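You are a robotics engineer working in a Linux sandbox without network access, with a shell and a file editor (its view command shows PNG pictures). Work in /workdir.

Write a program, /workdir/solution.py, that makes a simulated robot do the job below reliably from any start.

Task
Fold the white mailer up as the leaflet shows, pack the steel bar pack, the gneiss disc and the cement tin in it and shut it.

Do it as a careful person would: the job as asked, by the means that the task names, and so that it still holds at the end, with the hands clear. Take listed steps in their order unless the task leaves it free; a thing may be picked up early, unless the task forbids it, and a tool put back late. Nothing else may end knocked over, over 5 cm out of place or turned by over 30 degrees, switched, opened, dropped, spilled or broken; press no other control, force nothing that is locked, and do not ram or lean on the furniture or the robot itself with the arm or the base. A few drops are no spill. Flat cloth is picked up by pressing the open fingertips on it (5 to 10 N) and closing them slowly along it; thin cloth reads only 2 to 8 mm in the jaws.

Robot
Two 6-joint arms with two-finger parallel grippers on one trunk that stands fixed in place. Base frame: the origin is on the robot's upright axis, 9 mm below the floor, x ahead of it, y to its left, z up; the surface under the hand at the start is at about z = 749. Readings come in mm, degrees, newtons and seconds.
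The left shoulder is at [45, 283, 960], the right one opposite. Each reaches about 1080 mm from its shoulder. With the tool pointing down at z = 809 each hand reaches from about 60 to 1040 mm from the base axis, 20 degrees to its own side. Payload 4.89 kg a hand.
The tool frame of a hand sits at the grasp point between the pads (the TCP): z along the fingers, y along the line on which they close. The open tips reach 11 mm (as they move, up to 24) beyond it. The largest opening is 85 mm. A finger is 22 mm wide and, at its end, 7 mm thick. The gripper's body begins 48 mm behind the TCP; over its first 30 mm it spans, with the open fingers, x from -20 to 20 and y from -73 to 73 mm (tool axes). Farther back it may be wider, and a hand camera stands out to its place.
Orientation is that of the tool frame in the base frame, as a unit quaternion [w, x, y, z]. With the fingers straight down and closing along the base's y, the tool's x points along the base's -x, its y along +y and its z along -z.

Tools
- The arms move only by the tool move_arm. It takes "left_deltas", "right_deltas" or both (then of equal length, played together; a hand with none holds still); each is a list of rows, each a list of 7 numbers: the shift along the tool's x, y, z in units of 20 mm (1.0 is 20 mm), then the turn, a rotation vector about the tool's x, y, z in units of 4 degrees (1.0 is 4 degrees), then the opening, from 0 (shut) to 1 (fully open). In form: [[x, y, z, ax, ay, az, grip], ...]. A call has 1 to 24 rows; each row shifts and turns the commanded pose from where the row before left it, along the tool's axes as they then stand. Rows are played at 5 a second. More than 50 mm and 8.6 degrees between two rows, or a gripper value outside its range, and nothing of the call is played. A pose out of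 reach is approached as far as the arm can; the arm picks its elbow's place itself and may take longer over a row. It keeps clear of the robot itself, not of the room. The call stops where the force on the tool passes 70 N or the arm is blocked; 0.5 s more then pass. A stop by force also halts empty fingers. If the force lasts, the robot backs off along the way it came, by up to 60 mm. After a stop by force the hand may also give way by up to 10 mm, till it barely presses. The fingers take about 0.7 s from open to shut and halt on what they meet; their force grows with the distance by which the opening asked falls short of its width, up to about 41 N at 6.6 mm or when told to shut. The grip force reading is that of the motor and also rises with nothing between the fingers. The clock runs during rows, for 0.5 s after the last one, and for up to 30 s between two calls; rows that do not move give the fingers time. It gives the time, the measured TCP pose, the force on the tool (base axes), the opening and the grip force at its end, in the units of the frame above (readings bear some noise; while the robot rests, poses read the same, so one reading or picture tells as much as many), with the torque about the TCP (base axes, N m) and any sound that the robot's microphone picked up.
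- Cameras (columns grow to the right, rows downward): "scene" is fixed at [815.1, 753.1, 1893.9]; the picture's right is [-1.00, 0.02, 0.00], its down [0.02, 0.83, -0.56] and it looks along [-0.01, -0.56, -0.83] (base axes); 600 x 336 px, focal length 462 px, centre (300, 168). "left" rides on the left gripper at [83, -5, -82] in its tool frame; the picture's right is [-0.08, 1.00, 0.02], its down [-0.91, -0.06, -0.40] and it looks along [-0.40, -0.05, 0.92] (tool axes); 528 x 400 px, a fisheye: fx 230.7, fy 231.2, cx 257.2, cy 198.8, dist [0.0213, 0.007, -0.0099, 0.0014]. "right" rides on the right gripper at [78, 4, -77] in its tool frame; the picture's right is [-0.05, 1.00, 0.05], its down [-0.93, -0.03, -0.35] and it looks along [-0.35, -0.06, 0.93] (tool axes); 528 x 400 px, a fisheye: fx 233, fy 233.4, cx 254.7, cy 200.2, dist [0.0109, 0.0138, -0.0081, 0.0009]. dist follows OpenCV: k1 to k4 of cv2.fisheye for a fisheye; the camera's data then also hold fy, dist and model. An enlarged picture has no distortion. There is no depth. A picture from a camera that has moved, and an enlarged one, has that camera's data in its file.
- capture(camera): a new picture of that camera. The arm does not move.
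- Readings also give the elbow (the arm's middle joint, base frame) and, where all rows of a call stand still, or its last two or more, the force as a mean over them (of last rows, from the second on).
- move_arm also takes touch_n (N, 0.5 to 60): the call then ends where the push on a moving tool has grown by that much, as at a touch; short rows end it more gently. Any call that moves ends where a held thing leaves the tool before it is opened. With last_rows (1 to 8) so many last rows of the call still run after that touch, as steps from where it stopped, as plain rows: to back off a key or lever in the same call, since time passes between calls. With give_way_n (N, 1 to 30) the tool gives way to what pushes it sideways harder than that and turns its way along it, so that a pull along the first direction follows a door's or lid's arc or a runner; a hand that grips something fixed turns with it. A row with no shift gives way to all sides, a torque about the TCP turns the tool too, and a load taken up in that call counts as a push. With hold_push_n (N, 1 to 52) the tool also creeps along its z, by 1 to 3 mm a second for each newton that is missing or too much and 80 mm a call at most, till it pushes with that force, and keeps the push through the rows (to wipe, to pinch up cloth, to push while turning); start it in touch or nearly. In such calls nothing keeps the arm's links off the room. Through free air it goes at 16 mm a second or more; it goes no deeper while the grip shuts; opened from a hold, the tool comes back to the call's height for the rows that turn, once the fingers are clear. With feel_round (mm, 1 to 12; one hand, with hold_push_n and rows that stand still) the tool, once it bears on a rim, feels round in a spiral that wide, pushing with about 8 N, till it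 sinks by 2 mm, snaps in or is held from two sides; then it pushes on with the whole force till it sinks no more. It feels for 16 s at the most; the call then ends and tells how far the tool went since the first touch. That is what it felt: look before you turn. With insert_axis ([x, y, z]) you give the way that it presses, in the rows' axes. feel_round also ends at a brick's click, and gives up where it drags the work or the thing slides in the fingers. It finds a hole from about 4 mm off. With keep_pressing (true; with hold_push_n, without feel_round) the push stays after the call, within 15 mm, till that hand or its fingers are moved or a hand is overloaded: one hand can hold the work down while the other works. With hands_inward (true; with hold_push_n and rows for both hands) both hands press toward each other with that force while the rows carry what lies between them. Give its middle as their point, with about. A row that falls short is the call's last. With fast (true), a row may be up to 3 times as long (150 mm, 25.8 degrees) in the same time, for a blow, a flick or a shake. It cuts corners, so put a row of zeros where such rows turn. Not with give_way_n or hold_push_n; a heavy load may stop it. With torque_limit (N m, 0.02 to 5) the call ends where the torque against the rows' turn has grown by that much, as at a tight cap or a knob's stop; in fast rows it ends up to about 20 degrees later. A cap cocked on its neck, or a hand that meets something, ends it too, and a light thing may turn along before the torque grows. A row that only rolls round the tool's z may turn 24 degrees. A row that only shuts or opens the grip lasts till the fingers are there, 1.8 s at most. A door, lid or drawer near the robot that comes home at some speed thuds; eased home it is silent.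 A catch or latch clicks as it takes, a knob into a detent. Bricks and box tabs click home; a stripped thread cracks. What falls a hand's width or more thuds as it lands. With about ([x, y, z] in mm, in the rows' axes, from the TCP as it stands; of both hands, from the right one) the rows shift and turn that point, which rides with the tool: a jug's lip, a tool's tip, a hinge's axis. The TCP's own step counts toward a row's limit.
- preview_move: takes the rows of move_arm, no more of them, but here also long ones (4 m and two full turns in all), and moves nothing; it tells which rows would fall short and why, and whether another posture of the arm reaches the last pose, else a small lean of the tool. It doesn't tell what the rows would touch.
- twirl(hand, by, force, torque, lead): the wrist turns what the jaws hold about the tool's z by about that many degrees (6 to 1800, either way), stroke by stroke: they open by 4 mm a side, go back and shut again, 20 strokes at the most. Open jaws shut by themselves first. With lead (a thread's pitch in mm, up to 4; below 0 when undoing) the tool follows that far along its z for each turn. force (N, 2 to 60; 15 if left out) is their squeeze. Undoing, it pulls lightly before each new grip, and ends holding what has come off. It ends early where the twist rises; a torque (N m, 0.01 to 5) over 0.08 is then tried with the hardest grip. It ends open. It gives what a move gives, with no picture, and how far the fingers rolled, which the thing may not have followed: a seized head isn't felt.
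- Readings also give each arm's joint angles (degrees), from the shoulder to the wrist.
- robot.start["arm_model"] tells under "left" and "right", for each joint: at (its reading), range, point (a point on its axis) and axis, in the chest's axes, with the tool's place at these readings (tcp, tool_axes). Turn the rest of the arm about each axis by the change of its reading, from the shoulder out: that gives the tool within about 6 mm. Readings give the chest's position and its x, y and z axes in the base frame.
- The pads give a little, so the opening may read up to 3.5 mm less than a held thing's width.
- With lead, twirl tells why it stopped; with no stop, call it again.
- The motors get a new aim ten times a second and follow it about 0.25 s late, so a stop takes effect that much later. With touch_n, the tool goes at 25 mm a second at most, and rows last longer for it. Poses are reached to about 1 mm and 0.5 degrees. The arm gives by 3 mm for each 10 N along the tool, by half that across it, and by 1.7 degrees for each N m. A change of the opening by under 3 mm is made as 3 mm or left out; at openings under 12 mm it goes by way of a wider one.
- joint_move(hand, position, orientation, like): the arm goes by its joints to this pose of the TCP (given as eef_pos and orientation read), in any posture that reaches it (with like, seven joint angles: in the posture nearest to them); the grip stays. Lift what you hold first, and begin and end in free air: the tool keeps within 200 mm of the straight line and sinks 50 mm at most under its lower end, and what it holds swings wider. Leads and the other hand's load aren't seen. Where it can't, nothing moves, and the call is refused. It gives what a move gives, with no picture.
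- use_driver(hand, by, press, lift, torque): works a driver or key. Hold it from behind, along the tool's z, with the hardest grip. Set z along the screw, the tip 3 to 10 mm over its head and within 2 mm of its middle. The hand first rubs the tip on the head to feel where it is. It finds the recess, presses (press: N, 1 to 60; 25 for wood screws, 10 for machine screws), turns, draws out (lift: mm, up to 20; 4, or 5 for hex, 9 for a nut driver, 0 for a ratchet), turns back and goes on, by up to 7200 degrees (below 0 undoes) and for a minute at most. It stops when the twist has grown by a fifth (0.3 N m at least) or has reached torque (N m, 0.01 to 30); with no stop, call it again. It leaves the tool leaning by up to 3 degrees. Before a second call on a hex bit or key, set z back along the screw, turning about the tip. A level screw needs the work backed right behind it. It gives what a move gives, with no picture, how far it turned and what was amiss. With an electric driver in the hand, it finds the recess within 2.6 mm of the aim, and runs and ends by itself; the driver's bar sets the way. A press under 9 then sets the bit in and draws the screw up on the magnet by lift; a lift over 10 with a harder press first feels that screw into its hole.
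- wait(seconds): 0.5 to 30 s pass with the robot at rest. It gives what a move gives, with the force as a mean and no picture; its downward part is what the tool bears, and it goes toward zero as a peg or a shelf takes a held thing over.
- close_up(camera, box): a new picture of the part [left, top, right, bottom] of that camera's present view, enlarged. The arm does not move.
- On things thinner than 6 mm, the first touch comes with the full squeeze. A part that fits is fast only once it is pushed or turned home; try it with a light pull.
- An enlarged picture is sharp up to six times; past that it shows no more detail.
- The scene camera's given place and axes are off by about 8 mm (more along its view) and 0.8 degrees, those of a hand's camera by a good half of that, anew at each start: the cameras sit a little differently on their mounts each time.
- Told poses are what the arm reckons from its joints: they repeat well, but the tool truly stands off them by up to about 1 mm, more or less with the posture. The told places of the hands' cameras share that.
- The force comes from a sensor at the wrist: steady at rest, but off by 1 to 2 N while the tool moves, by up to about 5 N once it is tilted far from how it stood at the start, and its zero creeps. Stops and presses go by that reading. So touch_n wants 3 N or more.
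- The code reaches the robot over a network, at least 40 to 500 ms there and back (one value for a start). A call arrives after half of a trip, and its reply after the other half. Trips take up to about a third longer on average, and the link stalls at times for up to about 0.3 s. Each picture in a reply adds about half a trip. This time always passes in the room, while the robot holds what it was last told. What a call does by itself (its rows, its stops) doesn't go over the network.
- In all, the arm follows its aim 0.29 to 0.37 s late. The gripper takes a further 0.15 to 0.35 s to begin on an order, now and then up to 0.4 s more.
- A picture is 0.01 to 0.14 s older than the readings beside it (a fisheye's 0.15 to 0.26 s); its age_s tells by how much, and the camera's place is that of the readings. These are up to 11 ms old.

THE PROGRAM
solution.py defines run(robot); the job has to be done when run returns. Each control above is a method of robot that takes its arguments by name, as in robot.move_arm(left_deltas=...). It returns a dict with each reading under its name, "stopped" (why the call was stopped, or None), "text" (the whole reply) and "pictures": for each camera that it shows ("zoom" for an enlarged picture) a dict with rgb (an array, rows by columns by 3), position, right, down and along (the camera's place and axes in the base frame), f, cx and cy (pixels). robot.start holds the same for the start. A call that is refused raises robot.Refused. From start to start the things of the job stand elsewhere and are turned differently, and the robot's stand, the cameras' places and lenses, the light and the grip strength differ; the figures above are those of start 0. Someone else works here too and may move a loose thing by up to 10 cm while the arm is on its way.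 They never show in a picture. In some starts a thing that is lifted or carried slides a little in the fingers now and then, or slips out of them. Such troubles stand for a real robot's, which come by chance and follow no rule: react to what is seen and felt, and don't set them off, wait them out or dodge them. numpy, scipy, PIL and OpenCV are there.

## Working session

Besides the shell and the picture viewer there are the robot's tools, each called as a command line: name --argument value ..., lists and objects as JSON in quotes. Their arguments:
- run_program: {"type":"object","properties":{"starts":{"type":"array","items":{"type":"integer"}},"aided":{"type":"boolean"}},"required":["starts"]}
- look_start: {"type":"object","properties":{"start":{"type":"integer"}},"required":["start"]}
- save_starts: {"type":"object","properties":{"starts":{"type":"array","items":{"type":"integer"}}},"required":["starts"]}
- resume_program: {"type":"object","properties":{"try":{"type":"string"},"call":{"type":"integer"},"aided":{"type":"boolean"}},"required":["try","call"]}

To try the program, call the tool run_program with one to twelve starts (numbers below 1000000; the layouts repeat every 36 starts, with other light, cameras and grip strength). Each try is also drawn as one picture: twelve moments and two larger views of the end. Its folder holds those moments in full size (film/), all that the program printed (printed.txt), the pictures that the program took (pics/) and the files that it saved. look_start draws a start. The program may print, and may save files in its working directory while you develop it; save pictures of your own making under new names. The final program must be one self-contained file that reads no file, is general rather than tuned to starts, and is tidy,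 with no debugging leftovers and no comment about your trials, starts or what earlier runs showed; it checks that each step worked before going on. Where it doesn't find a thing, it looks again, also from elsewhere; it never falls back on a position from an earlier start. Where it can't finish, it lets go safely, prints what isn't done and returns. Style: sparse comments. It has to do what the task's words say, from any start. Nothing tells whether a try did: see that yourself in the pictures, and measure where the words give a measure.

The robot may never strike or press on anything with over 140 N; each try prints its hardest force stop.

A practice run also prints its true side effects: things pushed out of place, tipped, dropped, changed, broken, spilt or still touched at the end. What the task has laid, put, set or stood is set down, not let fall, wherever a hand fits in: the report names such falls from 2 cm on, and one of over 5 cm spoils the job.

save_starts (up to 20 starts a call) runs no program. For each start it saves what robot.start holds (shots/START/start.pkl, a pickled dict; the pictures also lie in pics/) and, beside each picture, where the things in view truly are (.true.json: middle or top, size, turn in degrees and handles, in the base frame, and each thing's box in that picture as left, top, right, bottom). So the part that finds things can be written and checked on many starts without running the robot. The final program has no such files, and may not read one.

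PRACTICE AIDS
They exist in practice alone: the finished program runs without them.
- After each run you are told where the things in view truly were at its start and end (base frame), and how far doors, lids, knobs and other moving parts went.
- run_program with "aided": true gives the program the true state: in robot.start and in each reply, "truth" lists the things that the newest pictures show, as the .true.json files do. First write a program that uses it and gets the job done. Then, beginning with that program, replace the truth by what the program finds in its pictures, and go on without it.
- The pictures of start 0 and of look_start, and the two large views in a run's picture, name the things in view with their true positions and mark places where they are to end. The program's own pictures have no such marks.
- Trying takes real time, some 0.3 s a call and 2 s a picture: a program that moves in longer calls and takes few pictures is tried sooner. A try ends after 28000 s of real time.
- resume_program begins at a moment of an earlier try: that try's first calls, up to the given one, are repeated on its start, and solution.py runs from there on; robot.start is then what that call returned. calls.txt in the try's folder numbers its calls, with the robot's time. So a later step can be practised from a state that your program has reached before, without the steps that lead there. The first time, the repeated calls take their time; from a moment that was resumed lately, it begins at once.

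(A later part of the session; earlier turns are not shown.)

run_program --starts '[300,301,302,303,304,305,306,307,308,309,310,311]'

```text
start 300: the program ran to its end; ended at 890 s after 376 calls; force stops 0; side effects: none; picture: runs/071_start300/film.png
truly, at the start (base frame, mm): white mailer middle [745.0, 9.0, 736.0], turned -132.0 degrees; steel bar pack middle [635.0, -256.0, 743.0], turned -59.0 degrees; white mailer inside top [748.0, 6.0, 737.0], turned -132.0 degrees; gneiss disc middle [463.0, -152.0, 743.0], turned -81.0 degrees; cement tin middle [1041.0, 86.0, 743.0], turned 161.0 degrees; white mailer left front ear middle [762.0, 165.0, 736.0], turned to -0.0 degrees (shut 90.0, open 0.0); white mailer front wall middle [676.0, 71.0, 736.0], turned to 0.0 degrees (shut 90.0, open 0.0); white mailer left outer wall middle [836.0, 109.0, 736.0], turned to 0.0 degrees (shut 90.0, open 0.0); white mailer left wall top middle [859.0, 135.0, 736.0], turned to 0.0 degrees (shut 90.0, open 0.0); white mailer right front ear middle [592.0, -25.0, 736.0], turned to -0.0 degrees (shut 90.0, open 0.0); white mailer right inner wall middle [609.0, -143.0, 736.0], turned to 0.0 degrees (shut 90.0, open 0.0); white mailer left inner wall middle [882.0, 161.0, 736.0], turned to 0.0 degrees (shut 90.0, open 0.0); white mailer right wall top middle [632.0, -117.0, 736.0], turned to 0.0 degrees (shut 90.0, open 0.0); white mailer right back ear middle [728.0, -147.0, 736.0], turned to 0.0 degrees (shut 90.0, open 0.0); white mailer right outer wall middle [655.0, -92.0, 736.0], turned to 0.0 degrees (shut 90.0, open 0.0); white mailer right lid wing middle [806.0, -201.0, 736.0], turned to 0.0 degrees (shut 90.0, open 0.0)
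truly, at the end (base frame, mm): white mailer right wall top middle [572.0, -121.0, 799.0], turned to 90.2 degrees (shut 90.0, open 0.0); white mailer left wall top middle [702.0, 32.0, 799.0], turned to 85.4 degrees (shut 90.0, open 0.0); white mailer right outer wall middle [570.0, -124.0, 768.0], turned to 89.6 degrees (shut 90.0, open 0.0); white mailer left outer wall middle [705.0, 34.0, 768.0], turned to 89.6 degrees (shut 90.0, open 0.0); white mailer right lid wing middle [579.0, -114.0, 773.0], turned to 93.6 degrees (shut 90.0, open 0.0); white mailer right inner wall middle [575.0, -118.0, 768.0], turned to 89.2 degrees (shut 90.0, open 0.0); white mailer left inner wall middle [700.0, 29.0, 768.0], turned to 93.9 degrees (shut 90.0, open 0.0); white mailer left lid wing middle [696.0, 23.0, 773.0], turned to 95.7 degrees (shut 90.0, open 0.0); white mailer lid middle [638.0, -45.0, 797.0], turned to 91.0 degrees (shut 90.0, open 0.0); white mailer front wall middle [590.0, -5.0, 767.0], turned to 89.2 degrees (shut 90.0, open 0.0)
truly, parts that move: white mailer left front ear turns from 90 (shut) to 0 (open) degrees: -0 at the start, -26.1 to 160.4 on the way, 89.5 at the end; white mailer front wall turns from 90 (shut) to 0 (open) degrees: 0 at the start, -4 to 145.8 on the way, 89.2 at the end; white mailer left outer wall turns from 90 (shut) to 0 (open) degrees: 0 at the start, 0 to 90.5 on the way, 89.6 at the end; white mailer left wall top turns from 90 (shut) to 0 (open) degrees: 0 at the start, 0 to 98.5 on the way, 85.4 at the end; white mailer right front ear turns from 90 (shut) to 0 (open) degrees: -0 at the start, -26.1 to 159.9 on the way, 89.5 at the end; white mailer right inner wall turns from 90 (shut) to 0 (open) degrees: 0 at the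 start, -0.1 to 120.3 on the way, 89.2 at the end; white mailer left inner wall turns from 90 (shut) to 0 (open) degrees: 0 at the start, 0 to 119.5 on the way, 93.9 at the end; white mailer right wall top turns from 90 (shut) to 0 (open) degrees: 0 at the start, 0 to 99 on the way, 90.2 at the end
The mailer is folded, packed and shut.

start 301: the program ran to its end; ended at 776 s after 353 calls; force stops 0; side effects: none; picture: runs/071_start301/film.png
truly, at the start (base frame, mm): white mailer middle [672.0, 128.0, 733.0], turned -131.0 degrees; steel bar pack middle [661.0, -218.0, 740.0], turned 83.0 degrees; white mailer inside top [675.0, 125.0, 735.0], turned -131.0 degrees; gneiss disc middle [947.0, 349.0, 741.0], turned -24.0 degrees; cement tin middle [491.0, -156.0, 741.0], turned 58.0 degrees; white mailer right inner wall middle [539.0, -28.0, 733.0], turned to 0.0 degrees (shut 90.0, open 0.0); white mailer right wall top middle [562.0, -2.0, 733.0], turned to 0.0 degrees (shut 90.0, open 0.0); white mailer left front ear middle [685.0, 284.0, 733.0], turned to -0.0 degrees (shut 90.0, open 0.0); white mailer right back ear middle [659.0, -29.0, 733.0], turned to 0.0 degrees (shut 90.0, open 0.0); white mailer right outer wall middle [584.0, 25.0, 733.0], turned to 0.0 degrees (shut 90.0, open 0.0); white mailer right lid wing middle [738.0, -81.0, 733.0], turned to 0.0 degrees (shut 90.0, open 0.0); white mailer left wall top middle [782.0, 257.0, 733.0], turned to 0.0 degrees (shut 90.0, open 0.0); white mailer front wall middle [601.0, 188.0, 733.0], turned to 0.0 degrees (shut 90.0, open 0.0); white mailer left outer wall middle [760.0, 230.0, 733.0], turned to 0.0 degrees (shut 90.0, open 0.0); white mailer left inner wall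 middle [805.0, 283.0, 733.0], turned to 0.0 degrees (shut 90.0, open 0.0); white mailer right front ear middle [519.0, 90.0, 733.0], turned to -0.0 degrees (shut 90.0, open 0.0)
truly, at the end (base frame, mm): white mailer left wall top middle [721.0, 216.0, 796.0], turned to 87.0 degrees (shut 90.0, open 0.0); white mailer right wall top middle [620.0, 43.0, 796.0], turned to 86.1 degrees (shut 90.0, open 0.0); white mailer left outer wall middle [723.0, 219.0, 765.0], turned to 89.6 degrees (shut 90.0, open 0.0); white mailer right outer wall middle [618.0, 40.0, 765.0], turned to 89.6 degrees (shut 90.0, open 0.0); white mailer left inner wall middle [719.0, 213.0, 766.0], turned to 92.3 degrees (shut 90.0, open 0.0); white mailer right inner wall middle [622.0, 47.0, 766.0], turned to 93.2 degrees (shut 90.0, open 0.0); white mailer left lid wing middle [716.0, 207.0, 771.0], turned to 94.7 degrees (shut 90.0, open 0.0); white mailer right lid wing middle [625.0, 52.0, 771.0], turned to 94.4 degrees (shut 90.0, open 0.0); white mailer lid middle [671.0, 130.0, 794.0], turned to 91.1 degrees (shut 90.0, open 0.0); white mailer front wall middle [617.0, 161.0, 764.0], turned to 89.3 degrees (shut 90.0, open 0.0); white mailer back wall middle [723.0, 99.0, 765.0], turned to 91.1 degrees (shut 90.0, open 0.0)
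truly, parts that move: white mailer right inner wall turns from 90 (shut) to 0 (open) degrees: 0 at the start, 0 to 120 on the way, 93.2 at the end; white mailer right wall top turns from 90 (shut) to 0 (open) degrees: 0 at the start, 0 to 98.9 on the way, 86.1 at the end; white mailer left front ear turns from 90 (shut) to 0 (open) degrees: -0 at the start, -30.8 to 162.7 on the way, 89.5 at the end; white mailer right back ear turns from 90 (shut) to 0 (open) degrees: 0 at the start, -14 to 155.5 on the way, 89.6 at the end; white mailer right outer wall turns from 90 (shut) to 0 (open) degrees: 0 at the start, 0 to 90.4 on the way, 89.6 at the end; white mailer right lid wing turns from 90 (shut) to 0 (open) degrees: 0 at the start, 0 to 160.2 on the way, 94.4 at the end; white mailer left wall top turns from 90 (shut) to 0 (open) degrees: 0 at the start, 0 to 98.6 on the way, 87 at the end; white mailer front wall turns from 90 (shut) to 0 (open) degrees: 0 at the start, -4.2 to 147.7 on the way, 89.3 at the end
The mailer is folded, packed and shut.

start 302: the program ran to its end; ended at 882 s after 388 calls; force stops 0; side effects: none; picture: runs/071_start302/film.png
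truly, at the start (base frame, mm): white mailer middle [715.0, -80.0, 740.0], turned -94.0 degrees; steel bar pack middle [912.0, 167.0, 748.0], turned -74.0 degrees; white mailer inside top [719.0, -80.0, 742.0], turned -94.0 degrees; gneiss disc middle [496.0, -153.0, 747.0], turned 33.0 degrees; cement tin middle [526.0, -284.0, 747.0], turned -110.0 degrees; white mailer left front ear middle [631.0, 53.0, 740.0], turned to -0.0 degrees (shut 90.0, open 0.0); white mailer left inner wall middle [727.0, 124.0, 740.0], turned to 0.0 degrees (shut 90.0, open 0.0); white mailer left wall top middle [725.0, 90.0, 740.0], turned to 0.0 degrees (shut 90.0, open 0.0); white mailer left outer wall middle [723.0, 55.0, 740.0], turned to 0.0 degrees (shut 90.0, open 0.0); white mailer front wall middle [622.0, -74.0, 740.0], turned to 0.0 degrees (shut 90.0, open 0.0); white mailer right front ear middle [615.0, -201.0, 740.0], turned to -0.0 degrees (shut 90.0, open 0.0); white mailer right inner wall middle [702.0, -284.0, 740.0], turned to 0.0 degrees (shut 90.0, open 0.0); white mailer right wall top middle [704.0, -249.0, 740.0], turned to 0.0 degrees (shut 90.0, open 0.0); white mailer right outer wall middle [706.0, -215.0, 740.0], turned to 0.0 degrees (shut 90.0, open 0.0); white mailer left back ear middle [814.0, 42.0, 740.0], turned to 0.0 degrees (shut 90.0, open 0.0); white mailer back wall middle [808.0, -86.0, 740.0], turned to -0.0 degrees (shut 90.0, open 0.0)
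truly, at the end (base frame, mm): white mailer right wall top middle [566.0, -176.0, 803.0], turned to 91.1 degrees (shut 90.0, open 0.0); white mailer left wall top middle [691.0, -20.0, 803.0], turned to 92.1 degrees (shut 90.0, open 0.0); white mailer left outer wall middle [693.0, -17.0, 772.0], turned to 89.6 degrees (shut 90.0, open 0.0); white mailer right outer wall middle [563.0, -178.0, 772.0], turned to 89.6 degrees (shut 90.0, open 0.0); white mailer right inner wall middle [568.0, -173.0, 772.0], turned to 88.2 degrees (shut 90.0, open 0.0); white mailer left inner wall middle [689.0, -23.0, 772.0], turned to 87.3 degrees (shut 90.0, open 0.0); white mailer left lid wing middle [685.0, -28.0, 777.0], turned to 95.6 degrees (shut 90.0, open 0.0); white mailer right lid wing middle [572.0, -167.0, 777.0], turned to 96.1 degrees (shut 90.0, open 0.0); white mailer lid middle [629.0, -98.0, 801.0], turned to 91.0 degrees (shut 90.0, open 0.0); white mailer front wall middle [580.0, -59.0, 771.0], turned to 89.2 degrees (shut 90.0, open 0.0)
truly, parts that move: white mailer left front ear turns from 90 (shut) to 0 (open) degrees: -0 at the start, -27.9 to 161.8 on the way, 89.5 at the end; white mailer left inner wall turns from 90 (shut) to 0 (open) degrees: 0 at the start, 0 to 111.1 on the way, 87.3 at the end; white mailer left wall top turns from 90 (shut) to 0 (open) degrees: 0 at the start, 0 to 98.9 on the way, 92.1 at the end; white mailer left outer wall turns from 90 (shut) to 0 (open) degrees: 0 at the start, 0 to 90.5 on the way, 89.6 at the end; white mailer front wall turns from 90 (shut) to 0 (open) degrees: 0 at the start, -4.2 to 146.8 on the way, 89.2 at the end; white mailer right front ear turns from 90 (shut) to 0 (open) degrees: -0 at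 the start, -27.9 to 160.2 on the way, 89.5 at the end; white mailer right inner wall turns from 90 (shut) to 0 (open) degrees: 0 at the start, 0 to 112.6 on the way, 88.2 at the end; white mailer right wall top turns from 90 (shut) to 0 (open) degrees: 0 at the start, 0 to 99.3 on the way, 91.1 at the end
The mailer is folded, packed and shut.

start 303: the program ran to its end; ended at 774 s after 394 calls; force stops 0; side effects: none; picture: runs/071_start303/film.png
truly, at the start (base frame, mm): white mailer middle [589.0, 433.0, 746.0], turned -104.0 degrees; steel bar pack middle [587.0, -38.0, 753.0], turned -166.0 degrees; white mailer inside top [593.0, 432.0, 747.0], turned -104.0 degrees; gneiss disc middle [490.0, 122.0, 753.0], turned -80.0 degrees; cement tin middle [638.0, 715.0, 753.0], turned 20.0 degrees; white mailer left front ear middle [532.0, 580.0, 746.0], turned to -0.0 degrees (shut 90.0, open 0.0); white mailer left outer wall middle [622.0, 564.0, 746.0], turned to 0.0 degrees (shut 90.0, open 0.0); white mailer front wall middle [499.0, 456.0, 746.0], turned to 0.0 degrees (shut 90.0, open 0.0); white mailer left wall top middle [631.0, 598.0, 746.0], turned to 0.0 degrees (shut 90.0, open 0.0); white mailer left inner wall middle [639.0, 631.0, 746.0], turned to 0.0 degrees (shut 90.0, open 0.0); white mailer right inner wall middle [538.0, 236.0, 746.0], turned to 0.0 degrees (shut 90.0, open 0.0); white mailer right wall top middle [546.0, 269.0, 746.0], turned to 0.0 degrees (shut 90.0, open 0.0); white mailer left back ear middle [709.0, 534.0, 746.0], turned to 0.0 degrees (shut 90.0, open 0.0); white mailer right outer wall middle [555.0, 303.0, 746.0], turned to 0.0 degrees (shut 90.0, open 0.0); white mailer back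 wall middle [679.0, 410.0, 746.0], turned to -0.0 degrees (shut 90.0, open 0.0); white mailer right front ear middle [468.0, 333.0, 746.0], turned to -0.0 degrees (shut 90.0, open 0.0)
truly, at the end (base frame, mm): white mailer right wall top middle [475.0, 16.0, 809.0], turned to 90.1 degrees (shut 90.0, open 0.0); white mailer left wall top middle [522.0, 211.0, 809.0], turned to 87.1 degrees (shut 90.0, open 0.0); white mailer right outer wall middle [475.0, 13.0, 777.0], turned to 89.6 degrees (shut 90.0, open 0.0); white mailer left outer wall middle [523.0, 214.0, 777.0], turned to 89.6 degrees (shut 90.0, open 0.0); white mailer right inner wall middle [476.0, 20.0, 778.0], turned to 89.2 degrees (shut 90.0, open 0.0); white mailer right lid wing middle [478.0, 26.0, 783.0], turned to 94.9 degrees (shut 90.0, open 0.0); white mailer left inner wall middle [522.0, 208.0, 778.0], turned to 92.2 degrees (shut 90.0, open 0.0); white mailer left lid wing middle [520.0, 201.0, 783.0], turned to 94.8 degrees (shut 90.0, open 0.0); white mailer lid middle [499.0, 114.0, 806.0], turned to 91.0 degrees (shut 90.0, open 0.0); white mailer front wall middle [439.0, 128.0, 777.0], turned to 89.2 degrees (shut 90.0, open 0.0)
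truly, parts that move: white mailer left front ear turns from 90 (shut) to 0 (open) degrees: -0 at the start, -27.9 to 159.1 on the way, 89.5 at the end; white mailer left outer wall turns from 90 (shut) to 0 (open) degrees: 0 at the start, 0 to 90.4 on the way, 89.6 at the end; white mailer front wall turns from 90 (shut) to 0 (open) degrees: 0 at the start, -4.2 to 146.8 on the way, 89.2 at the end; white mailer left wall top turns from 90 (shut) to 0 (open) degrees: 0 at the start, 0 to 98.1 on the way, 87.1 at the end; white mailer left inner wall turns from 90 (shut) to 0 (open) degrees: 0 at the start, 0 to 120 on the way, 92.2 at the end; white mailer right inner wall turns from 90 (shut) to 0 (open) degrees: 0 at the start, 0 to 119.6 on the way, 89.2 at the end; white mailer right wall top turns from 90 (shut) to 0 (open) degrees: 0 at the start, 0 to 99.1 on the way, 90.1 at the end; white mailer left back ear turns from 90 (shut) to 0 (open) degrees: 0 at the start, -13 to 158.2 on the way, 89.6 at the end
The mailer is folded, packed and shut.

start 304: the program ran to its end; ended at 888 s after 369 calls; force stops 1, the hardest at 70 N; side effects: none; picture: runs/071_start304/film.png
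truly, at the start (base frame, mm): white mailer middle [691.0, 150.0, 749.0], turned -134.0 degrees; steel bar pack middle [917.0, 438.0, 755.0], turned 73.0 degrees; white mailer inside top [694.0, 147.0, 750.0], turned -134.0 degrees; gneiss disc middle [605.0, -244.0, 756.0], turned -90.0 degrees; cement tin middle [499.0, -34.0, 757.0], turned -27.0 degrees; white mailer left front ear middle [712.0, 305.0, 749.0], turned to -0.0 degrees (shut 90.0, open 0.0); white mailer front wall middle [624.0, 214.0, 749.0], turned to 0.0 degrees (shut 90.0, open 0.0); white mailer right inner wall middle [550.0, 2.0, 749.0], turned to 0.0 degrees (shut 90.0, open 0.0); white mailer right wall top middle [573.0, 27.0, 749.0], turned to 0.0 degrees (shut 90.0, open 0.0); white mailer right back ear middle [669.0, -6.0, 749.0], turned to 0.0 degrees (shut 90.0, open 0.0); white mailer right outer wall middle [597.0, 52.0, 749.0], turned to 0.0 degrees (shut 90.0, open 0.0); white mailer right lid wing middle [745.0, -62.0, 749.0], turned to 0.0 degrees (shut 90.0, open 0.0); white mailer left outer wall middle [784.0, 248.0, 749.0], turned to 0.0 degrees (shut 90.0, open 0.0); white mailer left wall top middle [808.0, 273.0, 749.0], turned to 0.0 degrees (shut 90.0, open 0.0); white mailer right front ear middle [536.0, 121.0, 749.0], turned to -0.0 degrees (shut 90.0, open 0.0); white mailer left inner wall middle [832.0, 298.0, 749.0], turned to 0.0 degrees (shut 90.0, open 0.0)
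truly, at the end (base frame, mm): white mailer right wall top middle [616.0, 52.0, 812.0], turned to 91.4 degrees (shut 90.0, open 0.0); white mailer left wall top middle [708.0, 230.0, 812.0], turned to 87.0 degrees (shut 90.0, open 0.0); white mailer right outer wall middle [614.0, 49.0, 780.0], turned to 89.6 degrees (shut 90.0, open 0.0); white mailer left outer wall middle [709.0, 233.0, 780.0], turned to 89.6 degrees (shut 90.0, open 0.0); white mailer right inner wall middle [617.0, 55.0, 781.0], turned to 88.0 degrees (shut 90.0, open 0.0); white mailer left inner wall middle [706.0, 226.0, 781.0], turned to 92.3 degrees (shut 90.0, open 0.0); white mailer right lid wing middle [621.0, 61.0, 786.0], turned to 95.9 degrees (shut 90.0, open 0.0); white mailer left lid wing middle [703.0, 221.0, 786.0], turned to 94.9 degrees (shut 90.0, open 0.0); white mailer lid middle [662.0, 141.0, 809.0], turned to 91.1 degrees (shut 90.0, open 0.0); white mailer front wall middle [607.0, 169.0, 780.0], turned to 89.2 degrees (shut 90.0, open 0.0)
truly, parts that move: white mailer left front ear turns from 90 (shut) to 0 (open) degrees: -0 at the start, -27.9 to 166 on the way, 89.5 at the end; white mailer front wall turns from 90 (shut) to 0 (open) degrees: 0 at the start, -4.3 to 146.9 on the way, 89.2 at the end; white mailer right inner wall turns from 90 (shut) to 0 (open) degrees: 0 at the start, 0 to 119.8 on the way, 88 at the end; white mailer right wall top turns from 90 (shut) to 0 (open) degrees: 0 at the start, 0 to 99.1 on the way, 91.4 at the end; white mailer right back ear turns from 90 (shut) to 0 (open) degrees: 0 at the start, -14.6 to 156.8 on the way, 89.6 at the end; white mailer right outer wall turns from 90 (shut) to 0 (open) degrees: 0 at the start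, 0 to 90.4 on the way, 89.6 at the end; white mailer right lid wing turns from 90 (shut) to 0 (open) degrees: 0 at the start, 0 to 162.4 on the way, 95.9 at the end; white mailer left outer wall turns from 90 (shut) to 0 (open) degrees: 0 at the start, 0 to 90.4 on the way, 89.6 at the end
The mailer is folded, packed and shut.

start 305: the program ran to its end; ended at 949 s after 421 calls; force stops 0; side effects: none; picture: runs/071_start305/film.png
truly, at the start (base frame, mm): white mailer middle [697.0, 30.0, 732.0], turned -153.0 degrees; steel bar pack middle [611.0, -215.0, 739.0], turned -164.0 degrees; white mailer inside top [699.0, 26.0, 734.0], turned -153.0 degrees; gneiss disc middle [428.0, -126.0, 739.0], turned -86.0 degrees; cement tin middle [1094.0, 265.0, 740.0], turned 60.0 degrees; white mailer right lid wing middle [680.0, -188.0, 732.0], turned to 0.0 degrees (shut 90.0, open 0.0); white mailer right back ear middle [626.0, -110.0, 732.0], turned to 0.0 degrees (shut 90.0, open 0.0); white mailer right inner wall middle [516.0, -64.0, 732.0], turned to 0.0 degrees (shut 90.0, open 0.0); white mailer right wall top middle [546.0, -48.0, 732.0], turned to 0.0 degrees (shut 90.0, open 0.0); white mailer right outer wall middle [577.0, -32.0, 732.0], turned to 0.0 degrees (shut 90.0, open 0.0); white mailer lid middle [782.0, -134.0, 732.0], turned to -0.0 degrees (shut 90.0, open 0.0); white mailer back wall middle [740.0, -53.0, 732.0], turned to -0.0 degrees (shut 90.0, open 0.0); white mailer tuck flap middle [822.0, -212.0, 732.0], turned to -0.0 degrees (shut 90.0, open 0.0); white mailer front wall middle [655.0, 112.0, 732.0], turned to 0.0 degrees (shut 90.0, open 0.0); white mailer right front ear middle [542.0, 53.0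, 732.0], turned to -0.0 degrees (shut 90.0, open 0.0); white mailer left front ear middle [768.0, 170.0, 732.0], turned to -0.0 degrees (shut 90.0, open 0.0)
truly, at the end (base frame, mm): white mailer right wall top middle [598.0, -35.0, 795.0], turned to 88.6 degrees (shut 90.0, open 0.0); white mailer left wall top middle [706.0, 133.0, 795.0], turned to 86.3 degrees (shut 90.0, open 0.0); white mailer right outer wall middle [596.0, -38.0, 764.0], turned to 89.6 degrees (shut 90.0, open 0.0); white mailer left outer wall middle [708.0, 136.0, 764.0], turned to 89.6 degrees (shut 90.0, open 0.0); white mailer right inner wall middle [600.0, -32.0, 764.0], turned to 90.7 degrees (shut 90.0, open 0.0); white mailer right lid wing middle [603.0, -27.0, 770.0], turned to 94.9 degrees (shut 90.0, open 0.0); white mailer left inner wall middle [704.0, 130.0, 765.0], turned to 93.1 degrees (shut 90.0, open 0.0); white mailer left lid wing middle [701.0, 124.0, 770.0], turned to 95.9 degrees (shut 90.0, open 0.0); white mailer lid middle [652.0, 49.0, 793.0], turned to 91.0 degrees (shut 90.0, open 0.0); white mailer front wall middle [600.0, 83.0, 763.0], turned to 89.2 degrees (shut 90.0, open 0.0)
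truly, parts that move: white mailer right lid wing turns from 90 (shut) to 0 (open) degrees: 0 at the start, 0 to 161.5 on the way, 94.9 at the end; white mailer right back ear turns from 90 (shut) to 0 (open) degrees: 0 at the start, -17.1 to 157.7 on the way, 89.6 at the end; white mailer right inner wall turns from 90 (shut) to 0 (open) degrees: 0 at the start, 0 to 120.1 on the way, 90.7 at the end; white mailer right wall top turns from 90 (shut) to 0 (open) degrees: 0 at the start, 0 to 99.2 on the way, 88.6 at the end; white mailer right outer wall turns from 90 (shut) to 0 (open) degrees: 0 at the start, 0 to 90.4 on the way, 89.6 at the end; white mailer lid turns from 90 (shut) to 0 (open) degrees: -0 at the start, -5.8 to 91 on the way, 91 at the end; white mailer back wall turns from 90 (shut) to 0 (open) degrees: -0 at the start, -0.7 to 142.5 on the way, 91.2 at the end; white mailer tuck flap turns from 90 (shut) to 0 (open) degrees: -0 at the start, -0.2 to 109.3 on the way, 88.6 at the end
The mailer is folded, packed and shut.

start 306: the program ran to its end; ended at 777 s after 350 calls; force stops 0; side effects: none; picture: runs/071_start306/film.png
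truly, at the start (base frame, mm): white mailer middle [717.0, 263.0, 747.0], turned -119.0 degrees; steel bar pack middle [930.0, 464.0, 754.0], turned 3.0 degrees; white mailer inside top [720.0, 261.0, 749.0], turned -119.0 degrees; gneiss disc middle [427.0, -134.0, 755.0], turned 87.0 degrees; cement tin middle [502.0, -10.0, 754.0], turned 62.0 degrees; white mailer left front ear middle [699.0, 419.0, 747.0], turned to -0.0 degrees (shut 90.0, open 0.0); white mailer front wall middle [636.0, 308.0, 747.0], turned to 0.0 degrees (shut 90.0, open 0.0); white mailer left wall top middle [799.0, 412.0, 747.0], turned to 0.0 degrees (shut 90.0, open 0.0); white mailer left outer wall middle [782.0, 381.0, 747.0], turned to 0.0 degrees (shut 90.0, open 0.0); white mailer left inner wall middle [816.0, 442.0, 747.0], turned to 0.0 degrees (shut 90.0, open 0.0); white mailer right inner wall middle [618.0, 85.0, 747.0], turned to 0.0 degrees (shut 90.0, open 0.0); white mailer right wall top middle [635.0, 115.0, 747.0], turned to 0.0 degrees (shut 90.0, open 0.0); white mailer right front ear middle [575.0, 196.0, 747.0], turned to -0.0 degrees (shut 90.0, open 0.0); white mailer right outer wall middle [652.0, 145.0, 747.0], turned to 0.0 degrees (shut 90.0, open 0.0)
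truly, at the end (base frame, mm): white mailer right wall top middle [582.0, 98.0, 810.0], turned to 90.3 degrees (shut 90.0, open 0.0); white mailer left wall top middle [656.0, 284.0, 811.0], turned to 84.7 degrees (shut 90.0, open 0.0); white mailer right outer wall middle [580.0, 94.0, 779.0], turned to 89.6 degrees (shut 90.0, open 0.0); white mailer left outer wall middle [657.0, 287.0, 779.0], turned to 89.6 degrees (shut 90.0, open 0.0); white mailer right lid wing middle [586.0, 107.0, 785.0], turned to 94.4 degrees (shut 90.0, open 0.0); white mailer right inner wall middle [583.0, 101.0, 779.0], turned to 89.1 degrees (shut 90.0, open 0.0); white mailer left inner wall middle [655.0, 280.0, 780.0], turned to 94.6 degrees (shut 90.0, open 0.0); white mailer left lid wing middle [652.0, 274.0, 785.0], turned to 96.0 degrees (shut 90.0, open 0.0); white mailer lid middle [619.0, 191.0, 808.0], turned to 91.0 degrees (shut 90.0, open 0.0); white mailer front wall middle [561.0, 214.0, 779.0], turned to 89.2 degrees (shut 90.0, open 0.0)
truly, parts that move: white mailer left front ear turns from 90 (shut) to 0 (open) degrees: -0 at the start, -26.6 to 160.9 on the way, 89.5 at the end; white mailer front wall turns from 90 (shut) to 0 (open) degrees: 0 at the start, -3.9 to 146 on the way, 89.2 at the end; white mailer left wall top turns from 90 (shut) to 0 (open) degrees: 0 at the start, 0 to 98.5 on the way, 84.7 at the end; white mailer left outer wall turns from 90 (shut) to 0 (open) degrees: 0 at the start, 0 to 90.4 on the way, 89.6 at the end; white mailer left inner wall turns from 90 (shut) to 0 (open) degrees: 0 at the start, 0 to 120.3 on the way, 94.6 at the end; white mailer right inner wall turns from 90 (shut) to 0 (open) degrees: 0 at the start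, 0 to 120 on the way, 89.1 at the end; white mailer right wall top turns from 90 (shut) to 0 (open) degrees: 0 at the start, 0 to 98.9 on the way, 90.3 at the end; white mailer right front ear turns from 90 (shut) to 0 (open) degrees: -0 at the start, -26.6 to 159.2 on the way, 89.5 at the end
The mailer is folded, packed and shut.

start 307: the program ran to its end; ended at 900 s after 384 calls; force stops 0; side effects: none; picture: runs/071_start307/film.png
truly, at the start (base frame, mm): white mailer middle [706.0, 98.0, 742.0], turned -92.0 degrees; steel bar pack middle [904.0, 420.0, 749.0], turned 169.0 degrees; white mailer inside top [710.0, 98.0, 743.0], turned -92.0 degrees; gneiss disc middle [520.0, -2.0, 750.0], turned 46.0 degrees; cement tin middle [600.0, -174.0, 750.0], turned -125.0 degrees; white mailer right front ear middle [609.0, -25.0, 742.0], turned to -0.0 degrees (shut 90.0, open 0.0); white mailer left inner wall middle [715.0, 302.0, 742.0], turned to 0.0 degrees (shut 90.0, open 0.0); white mailer right inner wall middle [698.0, -106.0, 742.0], turned to 0.0 degrees (shut 90.0, open 0.0); white mailer right wall top middle [699.0, -72.0, 742.0], turned to 0.0 degrees (shut 90.0, open 0.0); white mailer left wall top middle [714.0, 268.0, 742.0], turned to 0.0 degrees (shut 90.0, open 0.0); white mailer right outer wall middle [701.0, -37.0, 742.0], turned to 0.0 degrees (shut 90.0, open 0.0); white mailer left front ear middle [620.0, 229.0, 742.0], turned to -0.0 degrees (shut 90.0, open 0.0); white mailer left outer wall middle [712.0, 233.0, 742.0], turned to 0.0 degrees (shut 90.0, open 0.0); white mailer front wall middle [614.0, 102.0, 742.0], turned to 0.0 degrees (shut 90.0, open 0.0); white mailer left back ear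 middle [803.0, 221.0, 742.0], turned to 0.0 degrees (shut 90.0, open 0.0); white mailer right back ear middle [792.0, -33.0, 742.0], turned to 0.0 degrees (shut 90.0, open 0.0)
truly, at the end (base frame, mm): white mailer left wall top middle [728.0, 219.0, 805.0], turned to 90.8 degrees (shut 90.0, open 0.0); white mailer right wall top middle [633.0, 42.0, 805.0], turned to 84.8 degrees (shut 90.0, open 0.0); white mailer left outer wall middle [730.0, 222.0, 773.0], turned to 89.6 degrees (shut 90.0, open 0.0); white mailer right outer wall middle [632.0, 40.0, 773.0], turned to 89.6 degrees (shut 90.0, open 0.0); white mailer left inner wall middle [726.0, 215.0, 774.0], turned to 88.5 degrees (shut 90.0, open 0.0); white mailer left lid wing middle [723.0, 209.0, 779.0], turned to 96.2 degrees (shut 90.0, open 0.0); white mailer right inner wall middle [635.0, 46.0, 774.0], turned to 94.5 degrees (shut 90.0, open 0.0); white mailer right lid wing middle [638.0, 51.0, 779.0], turned to 93.6 degrees (shut 90.0, open 0.0); white mailer lid middle [681.0, 131.0, 802.0], turned to 91.0 degrees (shut 90.0, open 0.0); white mailer front wall middle [626.0, 160.0, 773.0], turned to 89.2 degrees (shut 90.0, open 0.0)
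truly, parts that move: white mailer right front ear turns from 90 (shut) to 0 (open) degrees: -0 at the start, -27.9 to 160.7 on the way, 89.5 at the end; white mailer left inner wall turns from 90 (shut) to 0 (open) degrees: 0 at the start, 0 to 119.9 on the way, 88.5 at the end; white mailer right inner wall turns from 90 (shut) to 0 (open) degrees: 0 at the start, 0 to 120.9 on the way, 94.5 at the end; white mailer right wall top turns from 90 (shut) to 0 (open) degrees: 0 at the start, 0 to 98.8 on the way, 84.8 at the end; white mailer left wall top turns from 90 (shut) to 0 (open) degrees: 0 at the start, 0 to 98.4 on the way, 90.8 at the end; white mailer right outer wall turns from 90 (shut) to 0 (open) degrees: 0 at the start, 0 to 90.4 on the way, 89.6 at the end; white mailer left front ear turns from 90 (shut) to 0 (open) degrees: -0 at the start, -27.9 to 160.6 on the way, 89.5 at the end; white mailer left outer wall turns from 90 (shut) to 0 (open) degrees: 0 at the start, 0 to 90.5 on the way, 89.6 at the end
The mailer is folded, packed and shut.

start 308: the program ran to its end; ended at 788 s after 386 calls; force stops 0; side effects: none; picture: runs/071_start308/film.png
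truly, at the start (base frame, mm): white mailer middle [713.0, 122.0, 736.0], turned -177.0 degrees; steel bar pack middle [1015.0, 181.0, 742.0], turned 86.0 degrees; white mailer inside top [714.0, 118.0, 737.0], turned -177.0 degrees; gneiss disc middle [593.0, -148.0, 743.0], turned -154.0 degrees; cement tin middle [481.0, -130.0, 743.0], turned 2.0 degrees; white mailer front wall middle [709.0, 215.0, 736.0], turned to 0.0 degrees (shut 90.0, open 0.0); white mailer right front ear middle [582.0, 207.0, 736.0], turned to -0.0 degrees (shut 90.0, open 0.0); white mailer left front ear middle [836.0, 220.0, 736.0], turned to -0.0 degrees (shut 90.0, open 0.0); white mailer tuck flap middle [727.0, -150.0, 736.0], turned to -0.0 degrees (shut 90.0, open 0.0); white mailer right outer wall middle [579.0, 115.0, 736.0], turned to 0.0 degrees (shut 90.0, open 0.0); white mailer right lid wing middle [607.0, -69.0, 736.0], turned to 0.0 degrees (shut 90.0, open 0.0); white mailer left outer wall middle [848.0, 129.0, 736.0], turned to 0.0 degrees (shut 90.0, open 0.0); white mailer right wall top middle [544.0, 114.0, 736.0], turned to 0.0 degrees (shut 90.0, open 0.0); white mailer left wall top middle [883.0, 130.0, 736.0], turned to 0.0 degrees (shut 90.0, open 0.0); white mailer lid middle [723.0, -62.0, 736.0], turned to -0.0 degrees (shut 90.0, open 0.0); white mailer right inner wall middle [510.0, 112.0, 736.0], turned to 0.0 degrees (shut 90.0, open 0.0)
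truly, at the end (base frame, mm): white mailer left wall top middle [723.0, 195.0, 799.0], turned to 85.3 degrees (shut 90.0, open 0.0); white mailer right wall top middle [627.0, 19.0, 799.0], turned to 89.7 degrees (shut 90.0, open 0.0); white mailer left outer wall middle [724.0, 198.0, 767.0], turned to 89.6 degrees (shut 90.0, open 0.0); white mailer right outer wall middle [625.0, 16.0, 767.0], turned to 89.6 degrees (shut 90.0, open 0.0); white mailer left inner wall middle [721.0, 192.0, 768.0], turned to 94.0 degrees (shut 90.0, open 0.0); white mailer right lid wing middle [632.0, 28.0, 773.0], turned to 94.1 degrees (shut 90.0, open 0.0); white mailer right inner wall middle [629.0, 23.0, 768.0], turned to 89.6 degrees (shut 90.0, open 0.0); white mailer left lid wing middle [718.0, 186.0, 773.0], turned to 96.0 degrees (shut 90.0, open 0.0); white mailer lid middle [675.0, 107.0, 796.0], turned to 91.0 degrees (shut 90.0, open 0.0); white mailer front wall middle [620.0, 137.0, 767.0], turned to 89.2 degrees (shut 90.0, open 0.0)
truly, parts that move: white mailer front wall turns from 90 (shut) to 0 (open) degrees: 0 at the start, -4 to 146.9 on the way, 89.2 at the end; white mailer right front ear turns from 90 (shut) to 0 (open) degrees: -0 at the start, -27.9 to 160.4 on the way, 89.5 at the end; white mailer left front ear turns from 90 (shut) to 0 (open) degrees: -0 at the start, -27.9 to 160.1 on the way, 89.5 at the end; white mailer tuck flap turns from 90 (shut) to 0 (open) degrees: -0 at the start, -0.2 to 111.6 on the way, 88.6 at the end; white mailer right outer wall turns from 90 (shut) to 0 (open) degrees: 0 at the start, 0 to 90.4 on the way, 89.6 at the end; white mailer right lid wing turns from 90 (shut) to 0 (open) degrees: 0 at the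 start, 0 to 160 on the way, 94.1 at the end; white mailer left outer wall turns from 90 (shut) to 0 (open) degrees: 0 at the start, 0 to 90.4 on the way, 89.6 at the end; white mailer right wall top turns from 90 (shut) to 0 (open) degrees: 0 at the start, 0 to 99 on the way, 89.7 at the end
The mailer is folded, packed and shut.

start 309: the program ran to its end; ended at 807 s after 371 calls; force stops 0; side effects: none; picture: runs/071_start309/film.png
truly, at the start (base frame, mm): white mailer middle [712.0, 178.0, 749.0], turned -76.0 degrees; steel bar pack middle [477.0, 14.0, 756.0], turned 41.0 degrees; white mailer inside top [715.0, 179.0, 751.0], turned -76.0 degrees; gneiss disc middle [662.0, -102.0, 756.0], turned -49.0 degrees; cement tin middle [831.0, 576.0, 757.0], turned 148.0 degrees; white mailer right front ear middle [653.0, 33.0, 749.0], turned to -0.0 degrees (shut 90.0, open 0.0); white mailer right inner wall middle [760.0, -20.0, 749.0], turned to 0.0 degrees (shut 90.0, open 0.0); white mailer left inner wall middle [663.0, 377.0, 749.0], turned to 0.0 degrees (shut 90.0, open 0.0); white mailer right wall top middle [752.0, 14.0, 749.0], turned to 0.0 degrees (shut 90.0, open 0.0); white mailer left wall top middle [671.0, 343.0, 749.0], turned to 0.0 degrees (shut 90.0, open 0.0); white mailer right outer wall middle [744.0, 47.0, 749.0], turned to 0.0 degrees (shut 90.0, open 0.0); white mailer left outer wall middle [679.0, 310.0, 749.0], turned to 0.0 degrees (shut 90.0, open 0.0); white mailer left front ear middle [592.0, 280.0, 749.0], turned to -0.0 degrees (shut 90.0, open 0.0); white mailer left back ear middle [770.0, 324.0, 749.0], turned to 0.0 degrees (shut 90.0, open 0.0); white mailer front wall middle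 [621.0, 156.0, 749.0], turned to 0.0 degrees (shut 90.0, open 0.0); white mailer right back ear middle [831.0, 77.0, 749.0], turned to 0.0 degrees (shut 90.0, open 0.0)
truly, at the end (base frame, mm): white mailer right wall top middle [587.0, 92.0, 812.0], turned to 92.7 degrees (shut 90.0, open 0.0); white mailer left wall top middle [671.0, 274.0, 812.0], turned to 87.2 degrees (shut 90.0, open 0.0); white mailer right outer wall middle [585.0, 89.0, 781.0], turned to 89.6 degrees (shut 90.0, open 0.0); white mailer left outer wall middle [672.0, 277.0, 781.0], turned to 89.6 degrees (shut 90.0, open 0.0); white mailer right inner wall middle [588.0, 96.0, 781.0], turned to 86.7 degrees (shut 90.0, open 0.0); white mailer right lid wing middle [591.0, 102.0, 786.0], turned to 95.9 degrees (shut 90.0, open 0.0); white mailer left inner wall middle [669.0, 271.0, 781.0], turned to 92.1 degrees (shut 90.0, open 0.0); white mailer left lid wing middle [667.0, 265.0, 786.0], turned to 94.6 degrees (shut 90.0, open 0.0); white mailer lid middle [629.0, 183.0, 810.0], turned to 91.0 degrees (shut 90.0, open 0.0); white mailer front wall middle [572.0, 209.0, 780.0], turned to 89.2 degrees (shut 90.0, open 0.0); white mailer back wall middle [684.0, 158.0, 781.0], turned to 91.2 degrees (shut 90.0, open 0.0)
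truly, parts that move: white mailer right front ear turns from 90 (shut) to 0 (open) degrees: -0 at the start, -27.4 to 160.1 on the way, 89.5 at the end; white mailer right inner wall turns from 90 (shut) to 0 (open) degrees: 0 at the start, 0 to 111.2 on the way, 86.7 at the end; white mailer left inner wall turns from 90 (shut) to 0 (open) degrees: 0 at the start, 0 to 108.8 on the way, 92.1 at the end; white mailer right wall top turns from 90 (shut) to 0 (open) degrees: 0 at the start, 0 to 99.3 on the way, 92.7 at the end; white mailer left wall top turns from 90 (shut) to 0 (open) degrees: 0 at the start, 0 to 98.7 on the way, 87.2 at the end; white mailer right outer wall turns from 90 (shut) to 0 (open) degrees: 0 at the start, 0 to 90.5 on the way, 89.6 at the end; white mailer left outer wall turns from 90 (shut) to 0 (open) degrees: 0 at the start, 0 to 90.4 on the way, 89.6 at the end; white mailer left front ear turns from 90 (shut) to 0 (open) degrees: -0 at the start, -27.4 to 159.1 on the way, 89.5 at the end
The mailer is folded, packed and shut.

start 310: the program ran to its end; ended at 770 s after 362 calls; force stops 0; side effects: none; picture: runs/071_start310/film.png
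truly, at the start (base frame, mm): white mailer middle [769.0, 111.0, 735.0], turned -133.0 degrees; steel bar pack middle [1012.0, 154.0, 742.0], turned 2.0 degrees; white mailer inside top [772.0, 108.0, 737.0], turned -133.0 degrees; gneiss disc middle [522.0, -216.0, 744.0], turned 59.0 degrees; cement tin middle [489.0, -123.0, 743.0], turned -15.0 degrees; white mailer left front ear middle [787.0, 267.0, 735.0], turned to -0.0 degrees (shut 90.0, open 0.0); white mailer front wall middle [701.0, 174.0, 735.0], turned to 0.0 degrees (shut 90.0, open 0.0); white mailer right inner wall middle [631.0, -40.0, 735.0], turned to 0.0 degrees (shut 90.0, open 0.0); white mailer left outer wall middle [860.0, 210.0, 735.0], turned to 0.0 degrees (shut 90.0, open 0.0); white mailer left wall top middle [884.0, 236.0, 735.0], turned to 0.0 degrees (shut 90.0, open 0.0); white mailer right wall top middle [654.0, -14.0, 735.0], turned to 0.0 degrees (shut 90.0, open 0.0); white mailer left inner wall middle [907.0, 261.0, 735.0], turned to 0.0 degrees (shut 90.0, open 0.0); white mailer right outer wall middle [678.0, 11.0, 735.0], turned to 0.0 degrees (shut 90.0, open 0.0); white mailer right front ear middle [615.0, 79.0, 735.0], turned to -0.0 degrees (shut 90.0, open 0.0); white mailer right back ear middle [750.0, -45.0, 735.0], turned to 0.0 degrees (shut 90.0, open 0.0)
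truly, at the end (base frame, mm): white mailer right wall top middle [646.0, 20.0, 799.0], turned to 86.4 degrees (shut 90.0, open 0.0); white mailer left wall top middle [752.0, 190.0, 799.0], turned to 86.5 degrees (shut 90.0, open 0.0); white mailer right outer wall middle [644.0, 17.0, 767.0], turned to 89.6 degrees (shut 90.0, open 0.0); white mailer left outer wall middle [754.0, 193.0, 767.0], turned to 89.6 degrees (shut 90.0, open 0.0); white mailer right inner wall middle [648.0, 23.0, 768.0], turned to 92.9 degrees (shut 90.0, open 0.0); white mailer right lid wing middle [652.0, 29.0, 773.0], turned to 95.0 degrees (shut 90.0, open 0.0); white mailer left inner wall middle [750.0, 187.0, 768.0], turned to 92.8 degrees (shut 90.0, open 0.0); white mailer left lid wing middle [747.0, 181.0, 773.0], turned to 94.6 degrees (shut 90.0, open 0.0); white mailer lid middle [699.0, 105.0, 796.0], turned to 91.1 degrees (shut 90.0, open 0.0); white mailer front wall middle [647.0, 138.0, 767.0], turned to 89.2 degrees (shut 90.0, open 0.0)
truly, parts that move: white mailer left front ear turns from 90 (shut) to 0 (open) degrees: -0 at the start, -27.9 to 160.6 on the way, 89.5 at the end; white mailer front wall turns from 90 (shut) to 0 (open) degrees: 0 at the start, -4.1 to 146.9 on the way, 89.2 at the end; white mailer right inner wall turns from 90 (shut) to 0 (open) degrees: 0 at the start, 0 to 120.4 on the way, 92.9 at the end; white mailer left outer wall turns from 90 (shut) to 0 (open) degrees: 0 at the start, 0 to 90.5 on the way, 89.6 at the end; white mailer left wall top turns from 90 (shut) to 0 (open) degrees: 0 at the start, 0 to 98.4 on the way, 86.5 at the end; white mailer right wall top turns from 90 (shut) to 0 (open) degrees: 0 at the start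, 0 to 99.1 on the way, 86.4 at the end; white mailer left inner wall turns from 90 (shut) to 0 (open) degrees: 0 at the start, 0 to 119.4 on the way, 92.8 at the end; white mailer right outer wall turns from 90 (shut) to 0 (open) degrees: 0 at the start, 0 to 90.4 on the way, 89.6 at the end
The mailer is folded, packed and shut.

start 311: the program ran to its end; ended at 789 s after 364 calls; force stops 0; side effects: none; picture: runs/071_start311/film.png
truly, at the start (base frame, mm): white mailer middle [732.0, 55.0, 745.0], turned -135.0 degrees; steel bar pack middle [632.0, -252.0, 753.0], turned 119.0 degrees; white mailer inside top [735.0, 52.0, 747.0], turned -135.0 degrees; gneiss disc middle [1002.0, 306.0, 753.0], turned 127.0 degrees; cement tin middle [437.0, -140.0, 753.0], turned -178.0 degrees; white mailer right inner wall middle [588.0, -91.0, 745.0], turned to 0.0 degrees (shut 90.0, open 0.0); white mailer front wall middle [666.0, 120.0, 745.0], turned to 0.0 degrees (shut 90.0, open 0.0); white mailer right wall top middle [612.0, -66.0, 745.0], turned to 0.0 degrees (shut 90.0, open 0.0); white mailer right front ear middle [577.0, 28.0, 745.0], turned to -0.0 degrees (shut 90.0, open 0.0); white mailer right outer wall middle [637.0, -41.0, 745.0], turned to 0.0 degrees (shut 90.0, open 0.0); white mailer right back ear middle [708.0, -100.0, 745.0], turned to 0.0 degrees (shut 90.0, open 0.0); white mailer left front ear middle [756.0, 210.0, 745.0], turned to -0.0 degrees (shut 90.0, open 0.0); white mailer right lid wing middle [783.0, -158.0, 745.0], turned to 0.0 degrees (shut 90.0, open 0.0); white mailer left outer wall middle [826.0, 151.0, 745.0], turned to 0.0 degrees (shut 90.0, open 0.0); white mailer back wall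 middle [798.0, -11.0, 745.0], turned to -0.0 degrees (shut 90.0, open 0.0); white mailer left wall top middle [851.0, 176.0, 745.0], turned to 0.0 degrees (shut 90.0, open 0.0)
truly, at the end (base frame, mm): white mailer right wall top middle [616.0, 20.0, 808.0], turned to 88.2 degrees (shut 90.0, open 0.0); white mailer left wall top middle [722.0, 190.0, 808.0], turned to 87.7 degrees (shut 90.0, open 0.0); white mailer right outer wall middle [615.0, 17.0, 777.0], turned to 89.6 degrees (shut 90.0, open 0.0); white mailer left outer wall middle [724.0, 193.0, 777.0], turned to 89.6 degrees (shut 90.0, open 0.0); white mailer right inner wall middle [618.0, 23.0, 778.0], turned to 91.1 degrees (shut 90.0, open 0.0); white mailer right lid wing middle [622.0, 29.0, 783.0], turned to 95.8 degrees (shut 90.0, open 0.0); white mailer left inner wall middle [720.0, 187.0, 778.0], turned to 91.6 degrees (shut 90.0, open 0.0); white mailer left lid wing middle [717.0, 181.0, 783.0], turned to 94.6 degrees (shut 90.0, open 0.0); white mailer lid middle [670.0, 105.0, 806.0], turned to 91.1 degrees (shut 90.0, open 0.0); white mailer front wall middle [617.0, 138.0, 777.0], turned to 89.2 degrees (shut 90.0, open 0.0); white mailer back wall middle [721.0, 73.0, 777.0], turned to 91.1 degrees (shut 90.0, open 0.0)
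truly, parts that move: white mailer right inner wall turns from 90 (shut) to 0 (open) degrees: 0 at the start, 0 to 120.8 on the way, 91.1 at the end; white mailer front wall turns from 90 (shut) to 0 (open) degrees: 0 at the start, -4.3 to 147 on the way, 89.2 at the end; white mailer right wall top turns from 90 (shut) to 0 (open) degrees: 0 at the start, 0 to 99 on the way, 88.2 at the end; white mailer right front ear turns from 90 (shut) to 0 (open) degrees: -0 at the start, -27.9 to 158 on the way, 89.5 at the end; white mailer right outer wall turns from 90 (shut) to 0 (open) degrees: 0 at the start, 0 to 90.4 on the way, 89.6 at the end; white mailer right back ear turns from 90 (shut) to 0 (open) degrees: 0 at the start, -13.8 to 157.4 on the way, 89.6 at the end; white mailer left front ear turns from 90 (shut) to 0 (open) degrees: -0 at the start, -27.9 to 160.6 on the way, 89.5 at the end; white mailer right lid wing turns from 90 (shut) to 0 (open) degrees: 0 at the start, 0 to 162.6 on the way, 95.8 at the end
The mailer is folded, packed and shut.
```

```bash
cd /workdir && cp solution.py good_071.py; python3 inside.py 071; cat inside.py; ls runs/071_start304; sed -n 1,140p runs/071_start304/calls.txt | awk '{printf "%s:%s:%s ", $1,$2,substr($4,1,4)}'
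```

```text
"""python3 inside.py RUN : montage of the last look into the tray (left camera) and of the end, for each start"""
import sys,glob,os; sys.path[:0]=['/workdir/src']
from off import *
ims=[]
for d in sorted(glob.glob(f'/workdir/runs/{sys.argv[1]}_start*')):
    P=sorted(glob.glob(d+'/pics/*.png')); P=[p for p in P if 'left' in p or 'right' in p]
    solo=[p for a,p in zip(P,P[1:]) if 'left' in p and not('right' in a and int(os.path.basename(p)[:3])-int(os.path.basename(a)[:3])==1 and np.linalg.norm(load(a)['position']-load(p)['position'])>440 and abs(load(a)['position'][2]-load(p)['position'][2])<25)]
    a=load(solo[-1])['rgb'][95:305,130:370]; b=load(P[-1])['rgb'][95:305,70:250]
    im=np.hstack([a,b]); cv2.putText(im,d.split('start')[1],(2,14),0,.5,(255,255,0),1); ims.append(im)
show(ims,3)
calls.txt
film
film.png
pics
printed.txt
solution.py
1:1.2:wait 2:1.6:capt 3:2.0:capt 4:6.9:move 5:8.2:wait 6:8.6:capt 7:9.2:capt 8:14.2:move 9:15.5:wait 10:15.9:capt 11:16.4:capt 12:20.1:move 13:21.4:wait 14:21.8:capt 15:22.4:capt 16:29.6:move 17:35.4:move 18:38.3:move 19:41.1:move 20:46.8:move 21:48.1:wait 22:48.5:capt 23:51.2:move 24:53.3:move 25:55.9:move 26:57.4:move 27:59.3:move 28:60.9:move 29:63.1:move 30:64.8:move 31:66.5:move 32:70.5:move 33:71.9:wait 34:72.2:capt 35:72.8:capt 36:76.2:move 37:78.5:move 38:81.3:move 39:82.8:move 40:84.6:move 41:86.0:wait 42:86.3:capt 43:86.8:capt 44:91.7:move 45:93.0:wait 46:93.4:capt 47:93.9:capt 48:98.5:move 49:99.9:wait 50:100.3:capt 51:100.8:capt 52:103.6:move 53:104.9:wait 54:105.2:capt 55:105.9:capt 56:109.3:move 57:111.6:move 58:113.8:move 59:115.3:move 60:117.2:move 61:118.5:wait 62:118.8:capt 63:119.4:capt 64:124.3:move 65:125.6:wait 66:126.0:capt 67:126.5:capt 68:131.1:move 69:132.4:wait 70:132.7:capt 71:133.2:capt 72:137.6:move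 73:143.4:move 74:145.5:move 75:147.2:move 76:150.4:move 77:152.5:move 78:158.1:move 79:166.0:wait 80:172.2:move 81:173.4:move 82:174.8:move 83:178.4:move 84:179.8:wait 85:180.1:capt 86:180.7:capt 87:189.0:move 88:191.1:move 89:197.5:move 90:200.3:move 91:207.3:wait 92:211.9:move 93:213.2:move 94:214.6:move 95:217.7:move 96:219.0:wait 97:219.3:capt 98:219.9:capt 99:228.9:move 100:231.0:move 101:233.9:move 102:237.2:move 103:241.0:wait 104:243.0:move 105:247.5:move 106:252.0:move 107:255.8:wait 108:259.5:move 109:260.7:move 110:262.2:move 111:266.2:move 112:267.5:wait 113:267.9:capt 114:268.4:capt 115:277.6:move 116:279.6:move 117:282.6:move 118:286.8:move 119:290.7:wait 120:293.6:move 121:298.1:move 122:303.5:move 123:307.3:wait 124:311.0:move 125:312.2:move 126:313.7:move 127:317.7:move 128:319.0:wait 129:319.4:capt 130:319.9:capt 131:330.6:move 132:332.3:move 133:334.3:move 134:336.0:move 135:337.5:move 136:341.0:move 137:342.7:move 138:345.2:move 139:347.0:move 140:349.6:move 
```

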